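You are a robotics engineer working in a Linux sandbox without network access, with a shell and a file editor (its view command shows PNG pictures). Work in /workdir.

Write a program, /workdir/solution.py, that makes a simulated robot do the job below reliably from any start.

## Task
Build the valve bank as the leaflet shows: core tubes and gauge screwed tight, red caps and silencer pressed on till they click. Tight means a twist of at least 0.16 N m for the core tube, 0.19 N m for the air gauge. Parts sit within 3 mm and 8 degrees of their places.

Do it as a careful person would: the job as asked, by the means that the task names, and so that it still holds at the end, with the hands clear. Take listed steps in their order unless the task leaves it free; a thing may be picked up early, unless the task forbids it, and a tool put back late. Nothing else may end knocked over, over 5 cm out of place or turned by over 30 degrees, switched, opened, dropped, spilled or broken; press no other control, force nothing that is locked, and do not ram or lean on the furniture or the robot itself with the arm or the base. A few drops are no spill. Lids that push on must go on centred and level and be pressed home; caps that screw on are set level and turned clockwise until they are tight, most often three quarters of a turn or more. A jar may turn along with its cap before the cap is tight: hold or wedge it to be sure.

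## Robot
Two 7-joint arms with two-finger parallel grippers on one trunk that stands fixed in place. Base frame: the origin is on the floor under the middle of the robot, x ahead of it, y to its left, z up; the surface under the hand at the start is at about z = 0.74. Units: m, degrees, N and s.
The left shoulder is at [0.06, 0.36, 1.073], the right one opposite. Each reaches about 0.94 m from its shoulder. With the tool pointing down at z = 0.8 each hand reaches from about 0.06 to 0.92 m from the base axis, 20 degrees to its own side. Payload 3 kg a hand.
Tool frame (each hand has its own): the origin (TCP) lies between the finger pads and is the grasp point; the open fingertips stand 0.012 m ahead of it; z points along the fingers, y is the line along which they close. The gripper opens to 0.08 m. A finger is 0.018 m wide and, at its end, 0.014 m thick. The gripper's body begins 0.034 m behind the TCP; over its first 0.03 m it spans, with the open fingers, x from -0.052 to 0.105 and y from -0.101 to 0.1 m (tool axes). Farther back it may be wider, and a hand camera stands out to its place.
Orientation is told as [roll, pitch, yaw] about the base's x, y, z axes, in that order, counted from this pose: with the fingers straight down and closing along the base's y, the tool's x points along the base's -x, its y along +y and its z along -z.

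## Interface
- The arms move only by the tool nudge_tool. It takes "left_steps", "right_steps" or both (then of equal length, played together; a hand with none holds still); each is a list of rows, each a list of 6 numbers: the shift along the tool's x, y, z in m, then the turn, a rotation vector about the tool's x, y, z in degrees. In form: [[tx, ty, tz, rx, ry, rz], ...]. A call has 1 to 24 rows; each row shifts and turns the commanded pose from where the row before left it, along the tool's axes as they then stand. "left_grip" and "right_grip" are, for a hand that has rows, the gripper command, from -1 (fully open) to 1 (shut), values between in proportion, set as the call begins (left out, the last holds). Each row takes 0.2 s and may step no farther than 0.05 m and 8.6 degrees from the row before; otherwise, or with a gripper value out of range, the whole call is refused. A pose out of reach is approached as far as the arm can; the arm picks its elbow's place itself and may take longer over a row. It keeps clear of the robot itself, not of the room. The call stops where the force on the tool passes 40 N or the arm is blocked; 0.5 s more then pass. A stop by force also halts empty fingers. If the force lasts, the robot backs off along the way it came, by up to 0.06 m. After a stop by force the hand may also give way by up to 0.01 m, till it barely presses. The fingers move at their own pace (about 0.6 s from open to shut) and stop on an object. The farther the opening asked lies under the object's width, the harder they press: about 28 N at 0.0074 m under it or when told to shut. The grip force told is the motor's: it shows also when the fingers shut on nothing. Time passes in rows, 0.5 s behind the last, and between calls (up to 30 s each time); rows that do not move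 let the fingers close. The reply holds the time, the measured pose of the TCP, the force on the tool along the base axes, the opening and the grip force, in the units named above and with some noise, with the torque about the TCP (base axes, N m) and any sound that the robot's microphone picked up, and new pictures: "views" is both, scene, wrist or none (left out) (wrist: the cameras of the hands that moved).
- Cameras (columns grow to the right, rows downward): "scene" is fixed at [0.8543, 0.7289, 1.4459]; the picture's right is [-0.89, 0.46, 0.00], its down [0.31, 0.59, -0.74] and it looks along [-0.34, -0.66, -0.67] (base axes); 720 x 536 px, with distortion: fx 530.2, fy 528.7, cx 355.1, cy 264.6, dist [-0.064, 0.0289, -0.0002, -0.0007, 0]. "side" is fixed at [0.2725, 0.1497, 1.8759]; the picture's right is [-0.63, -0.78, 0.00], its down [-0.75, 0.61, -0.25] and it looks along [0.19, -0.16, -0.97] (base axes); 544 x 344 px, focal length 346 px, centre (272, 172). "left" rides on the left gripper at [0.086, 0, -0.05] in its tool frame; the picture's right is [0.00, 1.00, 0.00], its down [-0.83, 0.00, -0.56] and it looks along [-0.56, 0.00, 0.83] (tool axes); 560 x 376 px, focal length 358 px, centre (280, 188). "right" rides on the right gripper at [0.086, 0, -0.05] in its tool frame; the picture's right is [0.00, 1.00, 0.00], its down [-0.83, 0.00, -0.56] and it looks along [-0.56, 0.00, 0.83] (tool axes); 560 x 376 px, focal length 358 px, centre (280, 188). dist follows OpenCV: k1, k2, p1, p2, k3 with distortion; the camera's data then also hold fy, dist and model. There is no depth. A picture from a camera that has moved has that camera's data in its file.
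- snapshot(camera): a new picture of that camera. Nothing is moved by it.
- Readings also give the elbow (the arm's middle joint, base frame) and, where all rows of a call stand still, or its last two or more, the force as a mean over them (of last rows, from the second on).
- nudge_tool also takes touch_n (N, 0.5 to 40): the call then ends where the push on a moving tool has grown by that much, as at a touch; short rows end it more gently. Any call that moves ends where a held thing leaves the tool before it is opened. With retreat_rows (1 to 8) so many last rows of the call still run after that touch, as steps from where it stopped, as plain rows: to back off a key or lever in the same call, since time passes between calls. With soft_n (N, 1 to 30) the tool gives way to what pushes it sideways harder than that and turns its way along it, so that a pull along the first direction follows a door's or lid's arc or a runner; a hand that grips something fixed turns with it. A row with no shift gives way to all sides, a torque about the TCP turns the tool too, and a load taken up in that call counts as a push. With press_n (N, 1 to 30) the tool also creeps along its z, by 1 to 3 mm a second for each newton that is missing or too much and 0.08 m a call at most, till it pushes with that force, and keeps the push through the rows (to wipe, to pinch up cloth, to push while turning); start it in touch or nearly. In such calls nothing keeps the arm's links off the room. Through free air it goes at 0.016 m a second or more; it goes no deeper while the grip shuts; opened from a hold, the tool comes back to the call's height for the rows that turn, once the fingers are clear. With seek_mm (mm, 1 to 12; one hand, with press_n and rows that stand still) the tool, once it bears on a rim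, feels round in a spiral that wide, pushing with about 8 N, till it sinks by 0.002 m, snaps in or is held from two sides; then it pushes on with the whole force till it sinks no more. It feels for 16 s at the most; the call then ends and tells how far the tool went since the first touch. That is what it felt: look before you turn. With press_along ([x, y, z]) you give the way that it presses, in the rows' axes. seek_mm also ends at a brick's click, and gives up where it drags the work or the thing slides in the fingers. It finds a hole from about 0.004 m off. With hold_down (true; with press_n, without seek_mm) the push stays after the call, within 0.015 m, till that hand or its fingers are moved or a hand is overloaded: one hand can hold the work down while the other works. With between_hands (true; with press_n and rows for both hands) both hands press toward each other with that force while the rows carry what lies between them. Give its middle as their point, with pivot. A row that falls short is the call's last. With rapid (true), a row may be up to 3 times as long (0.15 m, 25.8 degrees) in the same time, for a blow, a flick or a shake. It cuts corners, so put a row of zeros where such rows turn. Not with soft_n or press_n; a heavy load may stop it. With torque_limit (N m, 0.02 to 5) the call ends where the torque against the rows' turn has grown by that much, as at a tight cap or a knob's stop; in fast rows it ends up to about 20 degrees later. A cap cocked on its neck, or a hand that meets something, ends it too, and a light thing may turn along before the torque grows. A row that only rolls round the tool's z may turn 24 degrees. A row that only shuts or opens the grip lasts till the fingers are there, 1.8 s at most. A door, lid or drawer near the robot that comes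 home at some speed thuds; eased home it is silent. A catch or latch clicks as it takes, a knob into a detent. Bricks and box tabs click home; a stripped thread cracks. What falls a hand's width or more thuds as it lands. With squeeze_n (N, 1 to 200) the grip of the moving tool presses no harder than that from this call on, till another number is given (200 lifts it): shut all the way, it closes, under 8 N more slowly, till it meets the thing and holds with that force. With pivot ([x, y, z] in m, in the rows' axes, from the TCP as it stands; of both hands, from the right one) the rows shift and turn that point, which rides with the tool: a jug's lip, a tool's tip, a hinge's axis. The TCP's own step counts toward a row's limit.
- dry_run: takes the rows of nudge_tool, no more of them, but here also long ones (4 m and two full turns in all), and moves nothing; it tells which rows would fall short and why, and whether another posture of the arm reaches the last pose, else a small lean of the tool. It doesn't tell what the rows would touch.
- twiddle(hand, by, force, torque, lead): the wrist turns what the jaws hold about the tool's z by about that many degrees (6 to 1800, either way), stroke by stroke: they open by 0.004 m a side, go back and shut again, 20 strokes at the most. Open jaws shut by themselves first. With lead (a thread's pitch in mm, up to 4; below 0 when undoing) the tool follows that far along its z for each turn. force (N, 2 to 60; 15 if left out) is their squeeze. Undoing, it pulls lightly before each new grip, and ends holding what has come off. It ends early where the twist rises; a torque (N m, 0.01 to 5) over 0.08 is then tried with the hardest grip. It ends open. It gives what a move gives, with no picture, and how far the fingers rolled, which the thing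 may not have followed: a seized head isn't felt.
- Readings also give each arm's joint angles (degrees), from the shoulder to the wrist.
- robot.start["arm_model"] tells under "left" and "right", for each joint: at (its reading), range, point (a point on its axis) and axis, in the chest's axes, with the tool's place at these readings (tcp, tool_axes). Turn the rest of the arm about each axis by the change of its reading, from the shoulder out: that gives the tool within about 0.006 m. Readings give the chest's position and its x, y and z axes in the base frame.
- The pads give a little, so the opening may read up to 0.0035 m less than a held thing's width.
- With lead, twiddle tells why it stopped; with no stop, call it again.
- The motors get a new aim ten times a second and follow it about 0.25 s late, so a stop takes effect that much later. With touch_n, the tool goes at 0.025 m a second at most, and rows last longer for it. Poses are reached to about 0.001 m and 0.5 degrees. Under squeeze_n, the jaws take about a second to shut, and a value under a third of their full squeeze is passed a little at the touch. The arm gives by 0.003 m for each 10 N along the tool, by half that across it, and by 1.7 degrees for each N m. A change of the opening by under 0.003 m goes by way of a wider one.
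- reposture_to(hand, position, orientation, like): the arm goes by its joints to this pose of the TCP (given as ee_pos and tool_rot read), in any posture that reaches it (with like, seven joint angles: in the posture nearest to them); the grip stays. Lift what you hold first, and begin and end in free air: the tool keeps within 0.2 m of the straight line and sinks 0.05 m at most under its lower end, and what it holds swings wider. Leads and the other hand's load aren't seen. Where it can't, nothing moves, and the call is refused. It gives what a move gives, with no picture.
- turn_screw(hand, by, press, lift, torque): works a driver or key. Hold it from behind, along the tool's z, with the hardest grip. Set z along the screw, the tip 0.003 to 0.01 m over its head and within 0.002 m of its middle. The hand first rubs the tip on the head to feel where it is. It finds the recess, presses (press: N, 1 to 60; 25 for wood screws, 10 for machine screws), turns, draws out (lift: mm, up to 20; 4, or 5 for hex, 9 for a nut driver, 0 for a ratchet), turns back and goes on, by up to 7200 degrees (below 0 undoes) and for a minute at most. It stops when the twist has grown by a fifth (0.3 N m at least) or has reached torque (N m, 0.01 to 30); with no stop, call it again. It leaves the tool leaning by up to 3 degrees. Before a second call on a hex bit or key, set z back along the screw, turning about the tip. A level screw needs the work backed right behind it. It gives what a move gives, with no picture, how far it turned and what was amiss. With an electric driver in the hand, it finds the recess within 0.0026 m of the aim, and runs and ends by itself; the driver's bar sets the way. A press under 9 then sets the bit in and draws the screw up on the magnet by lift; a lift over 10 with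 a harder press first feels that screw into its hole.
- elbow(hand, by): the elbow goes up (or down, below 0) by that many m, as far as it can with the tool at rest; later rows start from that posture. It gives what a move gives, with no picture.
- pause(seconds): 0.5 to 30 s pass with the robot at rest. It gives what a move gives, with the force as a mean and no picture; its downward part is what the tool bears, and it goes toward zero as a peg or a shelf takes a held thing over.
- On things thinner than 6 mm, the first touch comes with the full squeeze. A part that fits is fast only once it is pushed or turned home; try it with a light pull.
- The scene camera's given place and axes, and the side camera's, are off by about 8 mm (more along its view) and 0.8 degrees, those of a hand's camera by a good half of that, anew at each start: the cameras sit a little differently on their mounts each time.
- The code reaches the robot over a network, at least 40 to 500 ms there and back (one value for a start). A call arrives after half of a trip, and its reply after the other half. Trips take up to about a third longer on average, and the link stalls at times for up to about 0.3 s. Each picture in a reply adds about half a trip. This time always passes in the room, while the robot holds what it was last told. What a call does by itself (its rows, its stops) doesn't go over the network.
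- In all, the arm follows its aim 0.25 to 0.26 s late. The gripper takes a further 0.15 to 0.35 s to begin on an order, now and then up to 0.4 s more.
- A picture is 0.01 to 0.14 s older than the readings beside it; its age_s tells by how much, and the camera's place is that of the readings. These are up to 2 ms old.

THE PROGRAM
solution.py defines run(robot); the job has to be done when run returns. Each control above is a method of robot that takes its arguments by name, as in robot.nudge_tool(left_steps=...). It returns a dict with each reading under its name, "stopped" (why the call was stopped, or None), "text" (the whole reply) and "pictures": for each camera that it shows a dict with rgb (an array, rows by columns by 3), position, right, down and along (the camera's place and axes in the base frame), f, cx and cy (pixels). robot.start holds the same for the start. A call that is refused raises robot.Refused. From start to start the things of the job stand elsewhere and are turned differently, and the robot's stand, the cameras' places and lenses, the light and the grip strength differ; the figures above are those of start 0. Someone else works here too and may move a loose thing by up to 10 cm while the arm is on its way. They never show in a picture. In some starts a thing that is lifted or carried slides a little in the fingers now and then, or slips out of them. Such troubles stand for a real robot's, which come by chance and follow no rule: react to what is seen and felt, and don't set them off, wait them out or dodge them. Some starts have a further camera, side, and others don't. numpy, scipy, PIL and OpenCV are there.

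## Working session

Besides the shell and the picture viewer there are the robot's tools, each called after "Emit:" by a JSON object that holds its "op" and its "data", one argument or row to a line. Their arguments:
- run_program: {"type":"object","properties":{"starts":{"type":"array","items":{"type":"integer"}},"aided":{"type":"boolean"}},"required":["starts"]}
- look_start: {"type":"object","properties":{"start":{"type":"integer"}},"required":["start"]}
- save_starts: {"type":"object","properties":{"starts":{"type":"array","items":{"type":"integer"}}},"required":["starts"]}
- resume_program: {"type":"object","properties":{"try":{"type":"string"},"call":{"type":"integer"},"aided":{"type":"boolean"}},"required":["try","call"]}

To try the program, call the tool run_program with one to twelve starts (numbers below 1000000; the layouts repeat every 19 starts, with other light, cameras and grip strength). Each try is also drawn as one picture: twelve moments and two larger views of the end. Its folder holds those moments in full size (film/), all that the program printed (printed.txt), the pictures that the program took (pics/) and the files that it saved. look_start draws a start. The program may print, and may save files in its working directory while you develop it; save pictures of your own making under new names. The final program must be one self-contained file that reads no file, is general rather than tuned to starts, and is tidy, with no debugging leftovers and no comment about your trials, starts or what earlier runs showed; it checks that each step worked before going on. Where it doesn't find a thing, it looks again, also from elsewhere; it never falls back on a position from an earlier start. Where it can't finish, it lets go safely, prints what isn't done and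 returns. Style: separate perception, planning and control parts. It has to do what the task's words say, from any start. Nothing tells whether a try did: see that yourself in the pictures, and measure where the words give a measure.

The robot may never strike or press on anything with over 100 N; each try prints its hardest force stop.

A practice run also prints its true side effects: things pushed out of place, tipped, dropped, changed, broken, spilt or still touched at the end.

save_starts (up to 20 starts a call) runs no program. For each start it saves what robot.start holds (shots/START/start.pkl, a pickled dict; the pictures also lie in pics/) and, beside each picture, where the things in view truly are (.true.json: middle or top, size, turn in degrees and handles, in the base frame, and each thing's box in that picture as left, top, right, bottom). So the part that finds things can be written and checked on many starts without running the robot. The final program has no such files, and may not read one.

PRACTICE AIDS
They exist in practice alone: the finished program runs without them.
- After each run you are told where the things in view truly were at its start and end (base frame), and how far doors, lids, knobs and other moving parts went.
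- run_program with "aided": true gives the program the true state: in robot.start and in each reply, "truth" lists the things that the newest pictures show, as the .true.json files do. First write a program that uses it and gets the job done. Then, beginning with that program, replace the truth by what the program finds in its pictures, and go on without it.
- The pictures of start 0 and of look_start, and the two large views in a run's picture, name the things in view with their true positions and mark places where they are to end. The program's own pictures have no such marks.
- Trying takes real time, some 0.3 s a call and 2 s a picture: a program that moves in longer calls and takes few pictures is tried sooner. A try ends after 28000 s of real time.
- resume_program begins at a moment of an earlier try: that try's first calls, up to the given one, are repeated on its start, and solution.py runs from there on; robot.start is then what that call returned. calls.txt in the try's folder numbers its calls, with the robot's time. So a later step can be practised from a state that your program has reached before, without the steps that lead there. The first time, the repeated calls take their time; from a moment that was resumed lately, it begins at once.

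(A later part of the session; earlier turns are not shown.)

View /workdir/view/a.png

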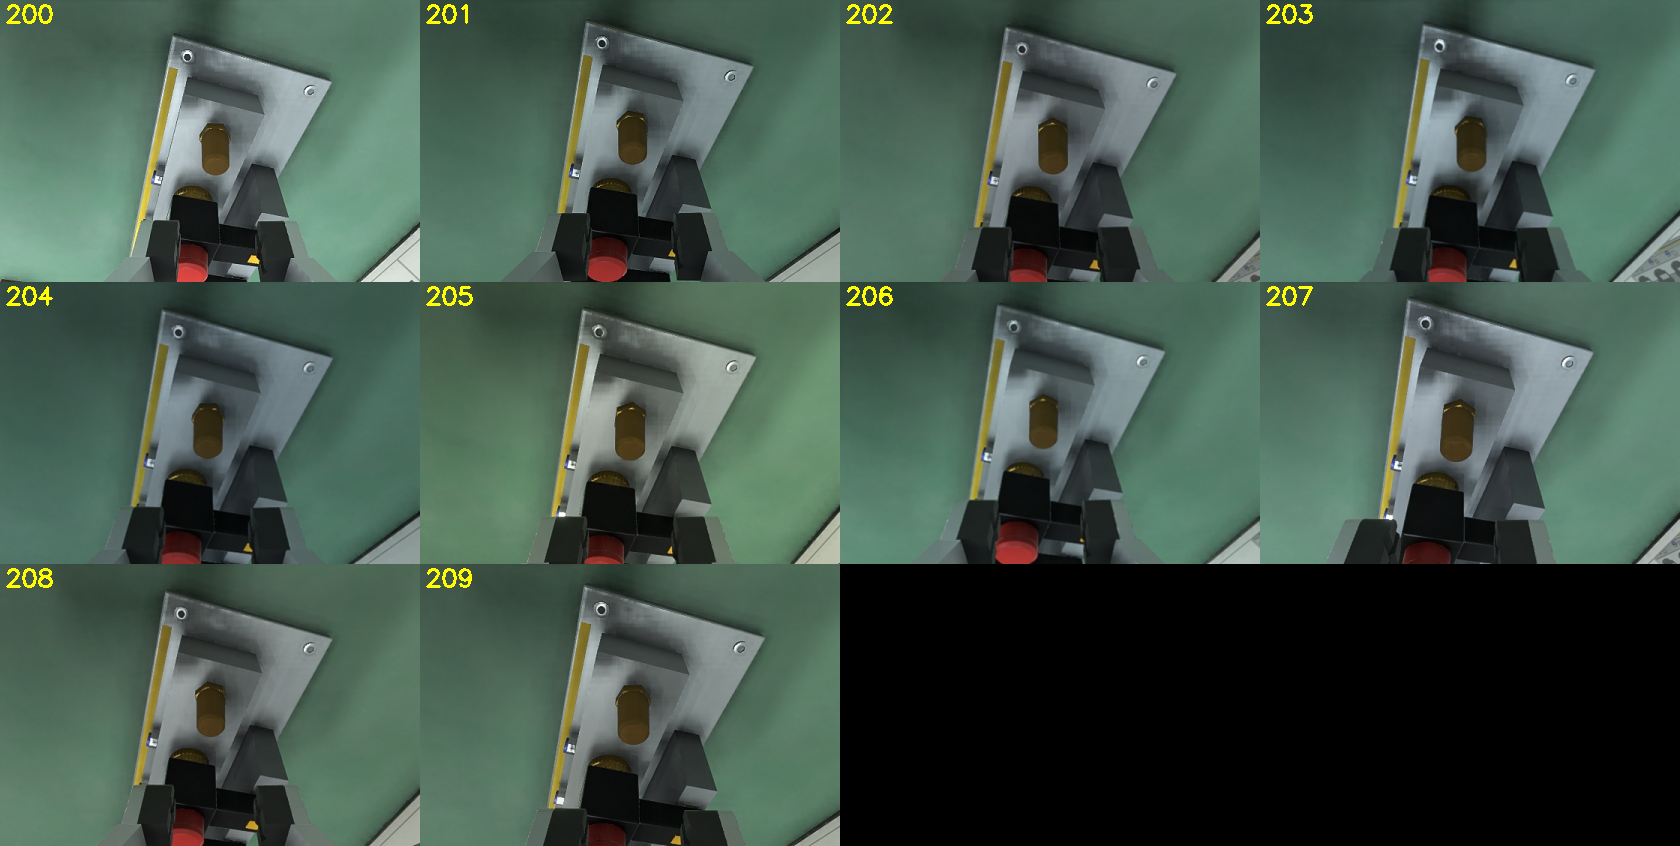

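Emit:
{"op": "run_program", "data": {
  "starts": [203,209],
  "aided": true
}}

```text
start 203: the program ran to its end; ended at 1329 s after 798 calls; force stops 0; side effects: none; picture: runs/020_start203/film.png
truly, at the start (base frame, m): valve plunger middle [0.525, 0.498, 0.759], turned 67.0 degrees; valve coil middle [0.593, 0.593, 0.757], turned 45.0 degrees; valve plunger middle [0.718, 0.403, 0.746], turned -177.0 degrees; valve coil middle [0.676, 0.347, 0.757], turned 46.0 degrees; valve plunger middle [0.764, 0.041, 0.759], turned -115.0 degrees; valve coil middle [0.683, -0.139, 0.757], turned -35.0 degrees; valve plunger middle [0.665, -0.274, 0.759], turned 28.0 degrees; valve coil middle [0.658, -0.352, 0.757], turned 179.0 degrees; core tube middle [0.786, 0.187, 0.767], turned -123.0 degrees; coil cap middle [0.718, 0.453, 0.747], turned -76.0 degrees; core tube middle [0.745, 0.601, 0.767], turned 73.0 degrees; coil cap middle [0.78, 0.516, 0.747], turned -16.0 degrees; core tube middle [0.401, -0.304, 0.767], turned 132.0 degrees; coil cap middle [0.831, -0.346, 0.747], turned -8.0 degrees; core tube middle [0.711, -0.265, 0.767], turned 55.0 degrees; coil cap middle [0.494, -0.154, 0.747], turned -168.0 degrees
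truly, at the end (base frame, m): valve coil middle [0.64, 0.17, 0.805], turned -90.0 degrees; valve plunger middle [0.618, 0.05, 0.787], turned -106.0 degrees; valve coil middle [0.64, 0.11, 0.805], turned -90.0 degrees; valve coil middle [0.64, 0.05, 0.805], turned -90.0 degrees; valve coil middle [0.64, -0.01, 0.805], turned -90.0 degrees; coil cap middle [0.618, 0.11, 0.83], turned -125.0 degrees; core tube middle [0.618, 0.17, 0.803], turned 174.0 degrees; coil cap middle [0.618, 0.17, 0.83], turned -77.0 degrees; core tube middle [0.618, -0.01, 0.803], turned -58.0 degrees; core tube middle [0.618, 0.05, 0.803], turned -135.0 degrees; coil cap middle [0.618, 0.05, 0.83], turned -148.0 degrees; air gauge middle [0.618, -0.07, 0.788], turned -17.0 degrees; exhaust silencer middle [0.618, 0.23, 0.786], turned -86.0 degrees; plunger block middle [0.583, 0.4, 0.751], turned -90.0 degrees
The valve bank is built.

start 209: the program ran to its end; ended at 1147 s after 708 calls; force stops 0; side effects: none; picture: runs/020_start209/film.png
truly, at the start (base frame, m): valve plunger middle [0.451, 0.153, 0.759], turned -157.0 degrees; valve coil middle [0.439, 0.07, 0.757], turned -147.0 degrees; valve plunger middle [0.545, 0.445, 0.759], turned 30.0 degrees; valve coil middle [0.672, 0.038, 0.757], turned 108.0 degrees; valve plunger middle [0.477, -0.382, 0.759], turned -117.0 degrees; valve coil middle [0.676, -0.044, 0.757], turned 34.0 degrees; valve plunger middle [0.457, -0.181, 0.759], turned -121.0 degrees; valve coil middle [0.442, -0.061, 0.757], turned -77.0 degrees; core tube middle [0.403, 0.15, 0.767], turned -141.0 degrees; coil cap middle [0.697, 0.133, 0.747], turned -126.0 degrees; core tube middle [0.672, 0.435, 0.767], turned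 -53.0 degrees; coil cap middle [0.634, 0.384, 0.747], turned 8.0 degrees; core tube middle [0.711, -0.169, 0.767], turned 17.0 degrees; coil cap middle [0.387, -0.351, 0.747], turned 133.0 degrees; core tube middle [0.801, -0.415, 0.767], turned -140.0 degrees; coil cap middle [0.577, -0.497, 0.747], turned 113.0 degrees
truly, at the end (base frame, m): valve coil middle [0.59, 0.07, 0.805], turned -90.0 degrees; valve plunger middle [0.568, 0.07, 0.787], turned -1.0 degrees; valve coil middle [0.59, -0.05, 0.805], turned -90.0 degrees; valve coil middle [0.59, -0.11, 0.805], turned -90.0 degrees; core tube middle [0.568, 0.01, 0.803], turned -6.0 degrees; core tube middle [0.568, 0.07, 0.803], turned 58.0 degrees; coil cap middle [0.568, 0.07, 0.83], turned -42.0 degrees; core tube middle [0.568, -0.05, 0.803], turned -173.0 degrees; coil cap middle [0.568, -0.05, 0.83], turned 172.0 degrees; core tube middle [0.568, -0.11, 0.803], turned 25.0 degrees; coil cap middle [0.568, -0.11, 0.83], turned 172.0 degrees; air gauge middle [0.568, -0.17, 0.788], turned 37.0 degrees; exhaust silencer middle [0.568, 0.13, 0.786], turned -133.0 degrees; plunger block middle [0.533, -0.34, 0.751], turned -90.0 degrees; plunger block middle [0.533, 0.3, 0.751], turned -90.0 degrees
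The valve bank is built.
```

```bash
cd /workdir && ls && wc -l src/* && cat dev/mk.sh && cat dev/last.py && cat dev/sub.py
```

```text
__pycache__
dev
pics
runs
shots
solution.py
src
start0
view
   195 src/10_geometry.py
   146 src/20_shapes.py
   727 src/30_perception.py
   427 src/40_planning.py
   179 src/50_control.py
   453 src/60_job.py
  2127 total
cd /workdir; cat src/*.py > solution.py; [ -n "$1" ] && cat dev/dlog.py >> solution.py; [ "$1" = drop ] && cat dev/drop.py >> solution.py; python -m py_compile solution.py; wc -l solution.py
# last.py PREFIX [k]: the k-th last picture of each run
import sys,glob,cv2,numpy as np,os
ims=[]; k=int(sys.argv[2]) if len(sys.argv)>2 else 1
for r in sorted(glob.glob(f'/workdir/runs/{sys.argv[1]}*')):
    f=sorted(glob.glob(r+'/pics/*.png'),key=lambda f:int(os.path.basename(f).split('_')[0]))[-k]
    im=cv2.resize(cv2.imread(f),None,fx=0.75,fy=0.75,interpolation=cv2.INTER_AREA); cv2.putText(im,r[-3:],(5,22),0,0.8,(0,255,255),2); ims.append(im)
c=4; ims+=[ims[0]*0]*(-len(ims)%c); cv2.imwrite('/workdir/view/a.png',np.vstack([np.hstack(ims[i:i+c]) for i in range(0,len(ims),c)]))
def sub(f,a,b,n=1):
    s=open(f).read(); assert s.count(a)>=1,(f,a[:60]); assert n!=1 or s.count(a)==1,(f,a[:60],s.count(a)); open(f,'w').write(s.replace(a,b))
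def between(f,a,b,new):
    s=open(f).read(); assert s.count(a)==1,(a,s.count(a)); i=s.index(a); j=s.index(b,i+1); open(f,'w').write(s[:i]+new+s[j:])
G,S,P,L,C,J=('/workdir/src/'+n+'.py' for n in ('10_geometry','20_shapes','30_perception','40_planning','50_control','60_job'))
```

```bash
cd /workdir && cat src/60_job*
```

```text
# ======================================================================================
# The job
# ======================================================================================


class Cell:
    """Both arms and the scene: takes the hands about and looks for things."""

    def __init__(self, robot):
        self.rig = Rig(robot)
        self.arms = {hand: Arm(self.rig, hand) for hand in HANDS}
        self.scene = None

    def route(self, arm, target, opening):
        if self.scene is None:
            return [target]
        width = arm.gap if arm.load else max(opening, arm.gap)
        return Obstacles(self.scene).route(arm.hand, arm.goal, target, width, arm.load)

    def travel(self, arm, target, opening=SHUT):
        """Takes the hand over everything to a pose; empty fingers take the opening on the way."""
        corners = self.route(arm, target, opening)
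        if corners is None:
            raise Trouble(f"there is no free way for the {arm.name} arm")
        arm.raise_elbow()
        if arm.load:
            arm.move(*corners, stride=0.025)
        else:
            arm.move(*corners, opening=opening, squeeze_n=FULL_SQUEEZE)
        arm.raise_elbow()

    def visit(self, arm, target):
        """Takes the empty hand to a pose if it can get there, and tells whether it did."""
        corners = self.route(arm, target, WIDEST)
        with suppress(Trouble):
            if corners and arm.reaches(corners):
                self.travel(arm, target, WIDEST)
                return True
        return False

    def park(self, arm):
        if not close(arm.goal, arm.hand.parked, 0.01, 5) and not self.visit(arm, arm.hand.parked):
            arm.unwind()

    def arm_for(self, hand):
        """The arm of a hand, once the other one is out of its way."""
        for arm in self.arms.values():
            if arm.hand is not hand:
                self.park(arm)
        arm = self.arms[hand]
        arm.raise_elbow()
        if arm.contorted:
            arm.unwind()
        return arm

    def views_from(self, stations):
        """A view from each (hand, pose) that can be got at."""
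        for hand, T in stations:
            arm = self.arm_for(hand)
            if self.visit(arm, T):
                yield arm.look()

    def survey(self):
        """Finds the manifold, calibrates the cameras on it and finds everything else."""
        overview = []
        for yaw in (0, 40, -40):
            overview += self.views_from(outlooks(yaw))
            manifold = find_manifold(overview)
            if manifold is not None:
                views = overview + list(self.views_from(tours(manifold)))
                manifold, error = calibrate(views, manifold)
                if error < 1.0:
                    self.scene = Scene(manifold, overview)
                    self.scene.discover(views)
                    self.scene.comb(STEPS, views, STANDING)
                    return self.search(STEPS, views=views)
        raise Defeat("the manifold was not found")

    def inspect(self, spot, kinds):
        """Looks at a spot from several sides, brings the scene up to date there and returns the views."""
        views = list(self.views_from(Obstacles(self.scene).viewpoints(spot)))
        self.scene.review_all(views)
        self.scene.discover(views, kinds)
        return views

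    def search(self, kinds, spot=None, views=()):
        """Looks around a spot, and then all over the table, till no part of the kinds is missing."""
        scene, views, inspected = self.scene, list(views), set(self.scene.loose)

        def confirm():
            for part in [part for kind in kinds for part in scene.parts(kind) if part not in inspected]:
                inspected.add(part)
                if part.doubtful and part in scene.loose:
                    self.inspect(part.middle, kinds)

        def look(stations):
            confirm()
            for view in self.views_from(itertools.takewhile(lambda _: any(map(scene.lacks, kinds)), stations)):
                views.append(view)
                scene.review_all(views[-3:])
                scene.discover(views, kinds, fresh=slice(-1, None))
                confirm()

        if spot is not None:
            views += self.inspect(spot, kinds)
            confirm()
            scene.comb(kinds, views, LYING, near=spot)
        look(outlooks(yaw=25, first=spot))
        scene.comb(kinds, views, LEANING)
        look(scouting(scene, spot))

    def reconsider(self, kind):
        """Resets the arms, looks again at the parts of a kind and searches for any that are in doubt."""
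        for hand in HANDS:
            self.park(self.arm_for(hand))
            self.arms[hand].unwind()
        for part in self.scene.parts(kind):
            self.inspect(part.middle, [kind])
            if part in self.scene.loose and part.doubtful:
                self.scene.disbelieve(part)
        self.search([kind])


class Screwing:
    """Screws in a part that sits on its thread, by turning a hand about the fingers."""

    def __init__(self, cell, kind, seat, arm=None):
        self.cell, self.kind, self.fitted, self.seat = cell, kind, Thing(kind.shape, seat, kind), seat[:3, 3]
        self.arm = arm or cell.arm_for(min(HANDS, key=lambda hand: flat_distance(hand.shoulder, self.seat)))
        self.thread, self.turned = kind.thread, 0.0
        self.width, self.height = kind.grips[0].width * MM, kind.grips[0].point[2] * MM + PAD

    def come_over(self, position, opening):
        """Brings the open hand over the part, wound back; returns how far it is free to turn there."""
        arm = self.arm
        first, last = Obstacles(self.cell.scene).stroke(arm.hand, position, opening)
        if first - last < 20:
            raise Defeat("there is no room to turn the hand")
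        if angle_between(arm.goal[:3, 2], -UP) > 3 or flat_distance(arm.goal[:, 3], position) > 3 * MM:
            self.cell.travel(arm, pose(position + HOVER * UP, attitude(first)), opening + 8 * MM)
            arm.feel(pose(position, attitude(first)), force=6, stride=5 * MM)
        arm.grip(opening)
        arm.roll(arm.hand.spin(arm.goal) - first)
        arm.raise_elbow(allowed=35)
        return first - last

    def run_down(self):
        """Turns the part down its thread in long strokes; the hand may hold it already. Ends open."""
        arm, opening, jams = self.arm, self.width + 9 * MM, 0
        enough = self.turned + self.thread.angle + 60
        while self.turned < enough:
            rise = self.kind.travel * max(1 - self.turned / self.thread.angle, 0)
            position = self.seat + (self.height + rise) * UP
            if arm.gap < self.width + 2 * MM:
                span = arm.hand.spin(arm.goal) - Obstacles(self.cell.scene).stroke(arm.hand, position, opening)[1]
            else:
                span = self.come_over(position, opening)
                arm.settle(pose(position, attitude(arm.hand.spin(arm.goal))), tolerance=0.6 * MM)
                arm.grip(SHUT, squeeze=SCREW_SQUEEZE)
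                if abs(arm.gap - self.width) > 3 * MM:
                    arm.grip(opening)
                    self.turned = 0.0
                    raise Trouble(f"the {self.kind.name} is not on its seat")
            start = arm.hand.spin(arm.pose)
            stop = arm.roll(span, lead=LEAD, torque_limit=0.1, squeeze_n=SCREW_SQUEEZE)
            stroke = start - arm.hand.spin(arm.pose)
            jammed = stop and self.turned + stroke < 0.85 * self.thread.angle
            if jammed:
                jams += 1
                arm.roll(-stroke, lead=LEAD)
            else:
                self.turned += max(stroke, 10)
            arm.grip(opening)
            if jams > 5:
                raise Defeat(f"the {self.kind.name} jams in its thread")
            if stop and not jammed:
                return

    def is_down(self, T):
        """Feels with the palm for the part's top; leaves the hand just clear of it."""
        arm = self.arm
        arm.settle(shifted(T, 4 * MM * UP), tolerance=0.6 * MM)
        if not arm.feel(shifted(T, -3 * MM * UP), force=3) or arm.pose[2, 3] > T[2, 3] + 0.4 * MM:
            return False
        arm.settle(at_height(T, arm.pose[2, 3] + 0.6 * MM))
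        return True

    def tighten(self):
        """Turns slowly till the twist is well past tight, and tells whether it got there."""
        arm, nut = self.arm, self.thread.nut
        height = self.kind.shape.corners[:, 2].max() - PALM + 1.6 * MM if nut else self.height
        position, opening = self.seat + height * UP, nut + 11 * MM if nut else self.width + 9 * MM
        for _ in range(4):
            span = self.come_over(position, opening)
            arm.roll(max(span / 2 - 25, 0))
            wound = pose(position, attitude(arm.hand.spin(arm.goal)))
            if not nut:
                arm.settle(wound)
            elif not self.is_down(wound):
                return False
            arm.grip(SHUT, squeeze=SCREW_SQUEEZE)
            stop = arm.roll(min(span, 48), pace=2, torque_limit=self.thread.tight + 0.08)
            arm.grip(opening)
            if stop and "torque" in stop:
                return True
        return False

    def work(self):
        """Runs the part down and tightens it; once it is in its thread, it keeps at it after a trouble."""
        for _ in range(3):
            try:
                self.run_down()
                if self.tighten():
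                    return
            except Trouble as trouble:
                if not self.turned:
                    raise
                print(f"Trying again: {trouble}.")
                self.arm.withdraw()
        raise Defeat(f"the {self.kind.name} does not get tight")

    def run(self):
        try:
            self.work()
            self.cell.scene.fitted.append(self.fitted)
        finally:
            self.arm.withdraw()


class Errand:
    """One move of one part, from the last look at it till the hand has backed off."""

    def __init__(self, cell, move):
        self.cell, self.scene, self.move = cell, cell.scene, move
        self.arm, self.part, self.kind = cell.arm_for(move.hand), move.part, move.part.kind

    def aim(self):
        """Looks at the part from close by and corrects the move."""
        arm, move, part, before = self.arm, self.move, self.part, self.part.pose
        self.cell.travel(arm, backed(move.pick, HOVER), move.opening)
        view = arm.look()
        self.scene.review(part, [view])
        self.scene.discover([view], reach=0.22, wanted=())
        pick = part.pose @ inverse(before) @ move.pick
        if part not in self.scene.loose or not close(pick, move.pick, 8 * MM, 12):
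            raise Trouble(f"the {self.kind.name} is not where it was thought to be")
        _, opening = Obstacles(self.scene, without=part).reach_for(arm.hand, pick, move.width)
        if opening is None:
            raise Trouble(f"the fingers have no room at the {self.kind.name}")
        self.move = replace(move, pick=pick, opening=opening)

    def take(self):
        arm, move, part = self.arm, self.move, self.part
        arm.move(backed(move.pick, HOVER - 5 * MM), opening=move.opening)
        if arm.feel(move.pick, force=6, stride=5 * MM) and not close(arm.pose, move.pick, 1.5 * MM, 3):
            raise Trouble(f"the fingers met something on their way to the {self.kind.name}")
        arm.settle(move.pick, tolerance=0.6 * MM)
        arm.grip(SHUT)
        if arm.gap < EMPTY:
            self.scene.disbelieve(part)
        if arm.gap < EMPTY or abs(arm.gap - move.width + 0.5 * MM) > 3 * MM and not move.rough:
            raise Trouble(f"the fingers did not close on the {self.kind.name}")
        self.scene.loose.remove(part)
        arm.load = replace(part, pose=inverse(move.pick) @ part.pose)

    def carry(self, result):
        """Brings the load to just over a pose."""
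        self.cell.travel(self.arm, shifted(result, 0.02 * UP) @ inverse(self.arm.load.pose))
        self.check_hold()

    def check_hold(self):
        if self.arm.gap < EMPTY:
            raise Trouble(f"the {self.kind.name} has slipped out")

    def lower(self, target, opening):
        """Lowers the load toward a pose till it touches, and lets go."""
        self.arm.feel(target, force=2)
        self.check_hold()
        self.scene.loose.append(self.scene.settled(self.arm.let_go(opening)))

    def set_down(self, result, opening):
        self.carry(result)
        self.lower(shifted(result, -8 * MM * UP) @ inverse(self.arm.load.pose), opening)

    def insert(self):
        """Brings the load into its seat, as far as it goes without being screwed or pressed.

        Returns how far the fingers may open there."""
        arm, move, kind = self.arm, self.move, self.kind

        def tool_at(height):
            return at_height(move.result, TABLE_Z + height) @ inverse(arm.load.pose)

        def entered():
            self.check_hold()
            return (arm.pose @ arm.load.pose)[2, 3] < TABLE_Z + kind.entered

        self.carry(at_height(move.result, TABLE_Z + kind.mouth))
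        arm.load.pose = pose_in_hand(arm.load, arm.look())
        _, release = Obstacles(self.scene).squeeze_in(arm.hand, tool_at(kind.home), move.width)
        if release is None:
            raise Trouble(f"the {kind.name} has slid too far in the fingers")
        arm.settle(tool_at(kind.mouth + 4 * MM))
        arm.feel(tool_at(kind.home - 3 * MM), force=4)
        for attempt in range(4):
            if entered():
                break
            if attempt % 2 and not kind.round:
                held = arm.goal @ arm.load.pose
                turns = [held @ pose(rotation=turn(z=yaw)) @ inverse(arm.load.pose) for yaw in (3, -3, 0)]
                arm.push(6, arm.rows_through(turns, stride=MM, swivel=1))
            else:
                arm.push(8, seek_mm=3)
        if not entered():
            raise Trouble(f"the {kind.name} does not go into its seat")
        if (arm.pose @ arm.load.pose)[2, 3] > TABLE_Z + kind.home + kind.travel + 1.5 * MM:
            arm.push(6)
        return release

    def press(self, clicks):
        """Presses down, harder and harder till the count of clicks has passed the given one."""
        for force in (10, 16, 24):
            self.arm.push(force)
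            if self.cell.rig.clicks > clicks:
                return

    def tamp(self, part, clicks):
        """Presses on a part's top with the shut fingertips."""
        arm = self.arm
        top = pose([*part.pose[:2, 3], part.cloud[:, 2].max() + TIPS])
        top[:3, :3] = attitude(arm.hand.spin(arm.goal))
        self.cell.travel(arm, backed(top, 0.03), SHUT)
        arm.settle(backed(top, 6 * MM))
        if arm.feel(backed(top, -3 * MM), force=3, stride=1 * MM):
            self.press(clicks)
        arm.back_off()

    def make_sure_of_click(self, fitted, clicks):
        """Tamps the part, and then the earlier ones in case one of those has popped, till the count is right."""
        for part in (fitted, *reversed(self.scene.fitted)):
            if part.kind.clicks and self.cell.rig.clicks <= clicks:
                self.tamp(part, clicks)
        if self.cell.rig.clicks <= clicks:
            raise Trouble(f"the {self.kind.name} has not clicked")

    def fit(self):
        arm, kind = self.arm, self.kind
        fitted, clicks = Thing(kind.shape, self.move.result, kind), self.cell.rig.clicks
        started = Thing(kind.shape, shifted(fitted.pose, kind.travel * UP), kind, SURE)
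        release = self.insert()
        if kind.thread and angle_between(arm.goal[:3, 2], -UP) < 3:
            arm.load = None
            Screwing(self.cell, kind, fitted.pose, arm).run()
            return
        if kind.clicks:
            self.press(clicks)
        arm.let_go(release)
        arm.back_off()
        if is_missing(started if kind.thread else fitted, arm.look(), self.scene.things):
            raise Trouble(f"the {kind.name} is not seen on its seat")
        if kind.clicks:
            self.make_sure_of_click(fitted, clicks)
        if kind.thread:
            self.scene.loose.append(started)
        else:
            self.scene.fitted.append(fitted)

    def abort(self):
        """Gets the hand free: a load goes back where it came from, or else straight down."""
        arm, move = self.arm, self.move
        if arm.load:
            arm.grip(SHUT)
        for put_away in (lambda: self.set_down(self.part.pose, move.opening),
                         lambda: self.lower(at_height(arm.goal, TABLE_Z), move.opening)):
            with suppress(Trouble):
                if arm.load and arm.gap > EMPTY:
                    put_away()
        arm.withdraw()

    def run(self):
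        try:
            self.aim()
            self.take()
            if self.move.seated:
                self.fit()
            else:
                self.set_down(self.move.result, self.move.release)
                self.arm.back_off()
                self.cell.search([self.kind], spot=self.scene.loose[-1].middle)
        except (Trouble, Defeat):
            self.abort()
            raise


def choose(cell, kind, failed):
    """The best move that has not failed before and that the arm can make; None if there is none."""
    for move in next_moves(cell.scene, kind):
        if any(close(move.pick, pick, 6 * MM, 25) for pick in failed):
            continue
        arm = cell.arm_for(move.hand)
        corners = whole_way(cell.scene, move, arm.goal)
        if corners and arm.reaches(corners):
            return move
    return None


def fit_all(cell, kind):
    """Does one step of the leaflet."""
    scene, failed, setbacks = cell.scene, [], 0
    for _ in range(6 * len(kind.seats) + 14):
        if not scene.seats(kind) or setbacks > 3:
            break
        if scene.started(kind):
            part, seat = scene.started(kind)
            scene.loose.remove(part)
            task = Screwing(cell, kind, seat)
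        elif move := choose(cell, kind, failed):
            task = Errand(cell, move)
            failed.append(move.pick)
        else:
            failed, setbacks = [], setbacks + 1
            cell.reconsider(kind)
            continue
        try:
            task.run()
            failed = []
        except Trouble as trouble:
            print(f"Trying again: {trouble}.")
            cell.search([task.kind], spot=task.arm.pose[:3, 3])
    if scene.seats(kind):
        raise Defeat(f"no further {kind.name} could be fitted")


def report(scene):
    counts = [(kind, len(scene.seats(kind) if scene else kind.seats)) for kind in STEPS]
    undone = [f"{count} x {kind.name}" for kind, count in counts if count]
    print(f"Not fitted: {', '.join(undone)}." if undone else "The valve bank is built.")


def run(robot):
    cell = Cell(robot)
    try:
        cell.survey()
        for kind in STEPS:
            fit_all(cell, kind)
    except (Trouble, Defeat) as reason:
        print(f"Giving up: {reason}.")
    for arm in cell.arms.values():
        with suppress(Trouble):
            cell.park(arm)
    report(cell.scene)
```

```bash
cd /workdir && cat src/20_shapes.py && cat src/50_control.py
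```

```text
# ======================================================================================
# The things
# ======================================================================================

STEEL, GREEN, RED, BRASS, BROWN, WOOD, BLACK, JET, PALE = range(1, 10)
DULL = (BRASS, BROWN, JET, PALE)
SHADES = {STEEL: DULL, BRASS: DULL, BROWN: DULL, RED: (RED, BRASS, BROWN, JET), None: (RED, *DULL),
          WOOD: (BRASS, BROWN, JET), BLACK: DULL, PALE: (PALE,)}
TABLE_Z = 0.740

PLUNGER = Shape(drum([(5, 0), (5.8, 1), (5.8, 3)], BLACK),
                drum([(5.8, 3), (5.8, 35.6), (4.8, 37.5)], STEEL), spacing=1.8 * MM)
TUBE = Shape(drum([(14.2, 0), (14.9, 1.5), (14.9, 11), (14.5, 12)], BRASS),
             drum([(8.5, 12), (8.5, 45.4), (7.5, 46.4)], STEEL),
             drum([(4.9, 46.4), (4.9, 52.4), (4.5, 53.6)], STEEL))
COIL = Shape(box((-14.7, 14.7), (-14.7, 14.7), (0, 32.4), BLACK),
             box((-14.9, -14.7), (-13, 13), (7, 23.4), PALE),
             box((14.7, 59.7), (-9.3, 9.3), (14, 28.8), BLACK),
             box((40.2, 48.8), (-4.3, 4.3), (28.8, 29), BRASS),
             box((49, 55), (-3, 3), (0, 14), BRASS),
             drum([(8.9, 32.4), (8.9, 32.5)], BLACK), spacing=3 * MM)
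CAP = Shape(drum([(11.8, 0), (12, 12.5), (10, 14)], RED))
GAUGE = Shape(drum([(3.5, 0), (3.5, 10)], BRASS),
              drum([(6, 10), (6, 18.5)], BRASS),
              drum([(20.7, 18.5), (20.7, 37), (19.8, 38.2)], BLACK, sides=28),
              drum([(19, 38.2), (19, 38.4)], PALE, sides=28), spacing=3 * MM)
SILENCER = Shape(drum([(3.1, 0), (3.1, 12)], BRASS),
                 drum([(8.6, 12), (8.6, 17.7)], BRASS),
                 drum([(8, 17.7), (7.2, 41.6), (6.1, 43)], BROWN), spacing=2 * MM)

SEATS = (90 * MM, 30 * MM, -30 * MM, -90 * MM)
COLLAR_Z = 38.3 * MM
MANIFOLD = Shape(box((-40, 70), (-195, 195), (0, 8), PALE),
                 box((-38, -32), (-180, 180), (8, 8.1), BRASS),
                 box((-25, 25), (-172, 172), (8, 36), PALE),
                 box((25, 42), (-115, 115), (8, 24)),
                 box((42, 62), (-115, 115), (8, 60), PALE),
                 *(drum([(9.25, 36), (9.25, 42)], BRASS, (0, y / MM)) for y in SEATS),
                 *(box((-35, -25), (y / MM - 6, y / MM + 6), (15, 27)) for y in SEATS), spacing=4 * MM)
BLOCK = Shape(box((-25, 25), (-80, 80), (0, 22), WOOD), spacing=4 * MM)
LEAFLET = Shape(Solid(np.array([(x, y, z) for x, z in ((0, 0), (152, 252), (157, 252), (200, 0))
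                                for y in (-210, 210)]) * MM, None), spacing=10 * MM)


def tipped(angle):
    """The direction in a round part that is up when its axis leans by the angle."""
    return np.sin(np.radians(angle)), 0.0, np.cos(np.radians(angle))


@dataclass(frozen=True)
class Grip:
    """Where the pads take a part: a point and a width in millimetres, and the axis along which they close.

    Without an axis they close across a round part. The cost says how much a grip is disliked."""
    point: tuple
    width: float
    axis: int = None
    cost: float = 0.0


def across(width, *heights, cost=0):
    return tuple(Grip((0, 0, z), width, cost=cost + rank) for rank, z in enumerate(heights))


def endwise(length):
    return Grip((0, 0, length / 2), length, axis=2, cost=3),


@dataclass(frozen=True)
class Thread:
    """How far a part turns till it is home, the torque that counts as tight, and the width of its nut.

    A nut lies at the foot; the fingertips get at it when the palm is down on the part."""
    angle: float
    tight: float
    nut: float = None


@dataclass(frozen=True, eq=False)
class Kind:
    """A kind of part. Heights on the manifold are those of the part's foot above the table."""
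    name: str
    shape: Shape
    telltale: int           # the colour that gives it away
    rests: tuple            # the directions in it that can be up, the most useful first
    lean: float             # how far off upright it may be let go; 0 if it topples too easily
    grips: tuple
    seats: tuple            # its places along the manifold
    mouth: float            # the height at which it first meets its seat
    entered: float          # the height under which it has passed every ledge
    home: float             # the height at which it is fitted
    travel: float = 0.0     # the last of the way, which it goes by being screwed or pressed
    thread: Thread = None
    clicks: bool = False
    hollow: bool = False    # whether only the hole in its foot tells its ends apart
    round: bool = True

    @property
    def leanings(self):
        """The directions in it to try as up where it may lean on something."""
        if self.round:
            return [tipped(angle) for angle in range(15, 180, 15)]
        return [turn(z=137.5 * k) @ tipped(np.degrees(np.arccos(z))) for k, z in enumerate(np.linspace(-1, 1, 60))]


PLUNGERS = Kind("plunger", PLUNGER, PALE, (tipped(0), tipped(90), tipped(180)), lean=6,
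                grips=across(12, 30, 33, 36) + across(12, 19, 7, cost=5) + endwise(38),
                seats=SEATS, mouth=0.042, entered=0.036, home=0.028)
TUBES = Kind("core tube", TUBE, BRASS, (tipped(0), tipped(100), tipped(90)), lean=18,
             grips=across(17, 29, 36) + across(17, 44, cost=5) + across(30, 5, cost=6) + endwise(55),
             seats=SEATS, mouth=0.066, entered=0.0408, home=0.036, travel=0.003, thread=Thread(1080, 0.16, nut=0.03))
GAUGES = Kind("air gauge", GAUGE, JET, (tipped(0), tipped(46), tipped(90), tipped(180)), lean=0,
              grips=across(41, 28, 33) + endwise(39), seats=(-0.15,), mouth=0.036, entered=0.0342, home=0.029,
              travel=0.003, thread=Thread(1440, 0.19))
COILS = Kind("coil", COIL, JET, ((0, 0, 1), (1, 0, 0), (0, 1, 0), (0, -1, 0), (0, 0, -1)), lean=12,
             grips=(*(Grip((0, 0, z), 30, axis=1, cost=rank) for rank, z in enumerate((19, 25, 30))),
                    Grip((22.5, 0, 23), 75, axis=0, cost=6), Grip((30, 0, 23), 19, axis=1, cost=8), *endwise(33)),
             seats=SEATS, mouth=0.091, entered=0.053, home=0.048, round=False)
CAPS = Kind("cap", CAP, RED, (tipped(0), tipped(90), tipped(180)), lean=18,
            grips=across(24, 7.5, 11) + endwise(14), seats=SEATS, mouth=0.091, entered=0.088, home=0.083,
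            travel=0.001, clicks=True, hollow=True)
SILENCERS = Kind("silencer", SILENCER, BROWN, (tipped(0), tipped(93), tipped(180)), lean=0,
                 grips=across(15, 37, 31) + across(17, 16, cost=5) + endwise(44),
                 seats=(0.15,), mouth=0.036, entered=0.031, home=0.024, travel=0.001, clicks=True)
STEPS = (PLUNGERS, TUBES, GAUGES, COILS, CAPS, SILENCERS)

PAD = 6 * MM        # from the TCP to the middle of the pads' hold
TIPS = 13 * MM      # from the TCP to the shut fingers' tips
PALM = 34 * MM      # from the TCP back to the gripper's body


@cache
def fingers(gap):
    """Both fingers, in the tool's frame."""
    inner = gap / MM / 2
    outline = [(inner, 12), (inner + 14.5, 12), (inner + 15, -8), (inner + 26, -24), (inner + 26, -34), (inner, -34)]
    return Shape(*(Solid(np.array([(x, side * y, z) for y, z in outline for x in (-9.5, 9.5)]) * MM, BLACK)
                   for side in (-1, 1)))


@cache
def jaws(gap):
    """The space between the fingers."""
    return Shape(box((-9.5, 9.5), (-gap / MM / 2, gap / MM / 2), (-34, 12)))


# ======================================================================================
# Control
# ======================================================================================

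STILL = [0.0] * 6
MOST_ROWS = 24
SHUT, EMPTY = 0.0, 4 * MM
FULL_SQUEEZE, SCREW_SQUEEZE = 200, 24
LEAD = 1 * MM


class Trouble(Exception):
    """A step has not worked out, and may be tried again."""


class Defeat(Exception):
    """The job cannot be finished."""


def difference(a, b):
    """The shift and the turn that lead from one pose to another, along the first one's axes."""
    step = inverse(a) @ b
    return step[:3, 3], Rotation.from_matrix(step[:3, :3]).as_rotvec(degrees=True)


def close(a, b, distance, angle):
    shift, twist = difference(a, b)
    return np.linalg.norm(shift) < distance and np.linalg.norm(twist) < angle


class Rig:
    """The robot, its newest reply, and how many parts it has heard click in and not pop out again."""

    def __init__(self, robot):
        self.robot, self.reply, self.clicks = robot, robot.start, 0

    def ask(self, tool, **arguments):
        try:
            return getattr(self.robot, tool)(**arguments)
        except self.robot.Refused as refusal:
            raise Trouble(f"the robot refused a call: {refusal}") from refusal

    def act(self, tool, **arguments):
        """Makes a call that moves the robot and returns why it was stopped, or None."""
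        self.reply = self.ask(tool, **arguments)
        sounds = " ".join(line for line in self.reply["text"].splitlines() if line.startswith("heard"))
        self.clicks += sounds.count("snap") - sounds.count("pop")
        return self.reply["stopped"]


class Arm:
    """Moves one arm by poses in the base frame.

    The goal is the pose that it is held at; the load is the part that it holds, in the tool's frame."""

    def __init__(self, rig, hand):
        self.rig, self.hand, self.name = rig, hand, hand.name
        self.calibration = Calibration()
        self.goal, self.load = self.pose, None
        self.first_posture = self.reading("joint angles").tolist()

    def reading(self, name):
        return np.array(self.rig.reply[f"{self.name}_{name}"])

    @property
    def pose(self):
        roll, pitch, yaw = self.reading("tool_rot")
        return pose(self.reading("ee_pos"), attitude(yaw, pitch, roll))

    @property
    def gap(self):
        return float(self.reading("finger_gap"))

    @property
    def swivel(self):
        """How far the elbow has swung from the top, about the line from the shoulder to the wrist."""
        line = unit(self.hand.wrist(self.pose) - self.hand.shoulder)
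        elbow = self.reading("elbow") - self.hand.shoulder
        return angle_between(np.cross(line, elbow), np.cross(line, UP))

    @property
    def contorted(self):
        """Whether the elbow hangs out to the side or the shoulder has flipped over."""
        return self.swivel > 35 or abs(self.reading("joint angles")[[0, 2]]).max() > 95

    def raise_elbow(self, allowed=15):
        if self.swivel > allowed:
            self.rig.act("elbow", hand=self.name, by=0.25)

    def rows_through(self, corners, stride, swivel=7.5):
        rows = []
        for start, end in itertools.pairwise([self.goal, *corners]):
            if not close(start, end, 0.01 * MM, 0.01):
                path = self.hand.path(start, end, stride, swivel)
                rows += [np.concatenate(difference(a, b)).tolist() for a, b in itertools.pairwise(path)] + [STILL]
        return rows or [STILL]

    def play(self, rows, opening=None, **options):
        """Plays rows and returns why they ended early, or None."""
        if opening is not None:
            options[f"{self.name}_grip"] = float(np.clip(1 - 2 * opening / WIDEST, -1, 1))
        for first in range(0, len(rows), MOST_ROWS):
            batch = rows[first:first + MOST_ROWS]
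            stop = self.rig.act("nudge_tool", **{f"{self.name}_steps": batch}, **options)
            for row in batch:
                self.goal = self.goal @ pose(row[:3], turn(*row[3:]))
            if not stop and "out of reach" in self.rig.reply["text"]:
                stop = "the pose is out of reach"
            if stop or "press_n" in options or not close(self.goal, self.pose, 2 * MM, 2):
                self.goal = self.pose
            if stop:
                return stop
        return None

    def reaches(self, corners):
        rows = [row for row in self.rows_through(corners, stride=1.0, swivel=60) if row is not STILL]
        return not rows or "short by" not in self.rig.ask("dry_run", **{f"{self.name}_steps": rows})["text"]

    def move(self, *corners, stride=0.04, **options):
        stop = self.play(self.rows_through(corners, stride), **options)
        if stop:
            raise Trouble(f"the {self.name} arm was held up: {stop}")

    def back_off(self):
        self.move(backed(self.goal, HOVER), stride=0.02)

    def withdraw(self):
        """Lets go of whatever the fingers hold, and backs off if it can."""
        self.load = None
        if self.reading("grip_force") > 3:
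            self.grip(self.gap + 8 * MM)
        with suppress(Trouble):
            self.back_off()

    def unwind(self):
        """Rises as far as it can and goes to the parked pose by its joints, into a posture like the first."""
        parked = self.hand.parked
        self.play(self.rows_through([at_height(self.goal, parked[2, 3] + 0.03)], stride=0.03))
        self.rig.act("reposture_to", hand=self.name, position=parked[:3, 3].tolist(), orientation=[0, 0, 0],
                     like=self.first_posture)
        self.goal = self.pose

    def settle(self, target, tolerance=0.35 * MM):
        """Goes to a pose and works off the error that friction in the joints leaves."""
        for _ in range(5):
            self.move(target, stride=0.015)
            miss, twist = difference(target, self.pose)
            if np.linalg.norm(miss * [1, 1, 0.5]) < tolerance and np.linalg.norm(twist) < 0.6:
                return
            self.goal = target @ pose(0.6 * miss, turn(*0.6 * twist))

    def feel(self, target, force, stride=2 * MM):
        """Goes slowly toward a pose and tells whether it met something on the way."""
        return bool(self.play(self.rows_through([target], stride)[:-1] or [STILL], touch_n=force))

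    def push(self, force, rows=(STILL,) * 3, **options):
        """Presses straight down."""
        return self.play(list(rows), press_n=force, press_along=(-self.goal[2, :3]).tolist(), **options)

    def roll(self, angle, pace=24, lead=0.0, **options):
        """Turns clockwise about the fingers, as seen from behind, and returns why it ended early, or None."""
        count = max(1, int(np.ceil(abs(angle) / pace)))
        return self.play([[0.0, 0.0, lead * angle / 360 / count, 0.0, 0.0, angle / count]] * count, **options)

    def grip(self, opening, squeeze=FULL_SQUEEZE):
        self.play([STILL], opening, squeeze_n=squeeze)

    def let_go(self, opening):
        """Opens the fingers and returns the load as it was left."""
        part, self.load = replace(self.load, pose=self.pose @ self.load.pose), None
        self.grip(opening)
        return part

    def look(self):
        """A picture of the hand's camera, taken at rest."""
        self.play([STILL], views="wrist")
        return View(self.rig.reply["pictures"][self.name], self.reading("ee_pos"), self.gap, self.calibration)
```

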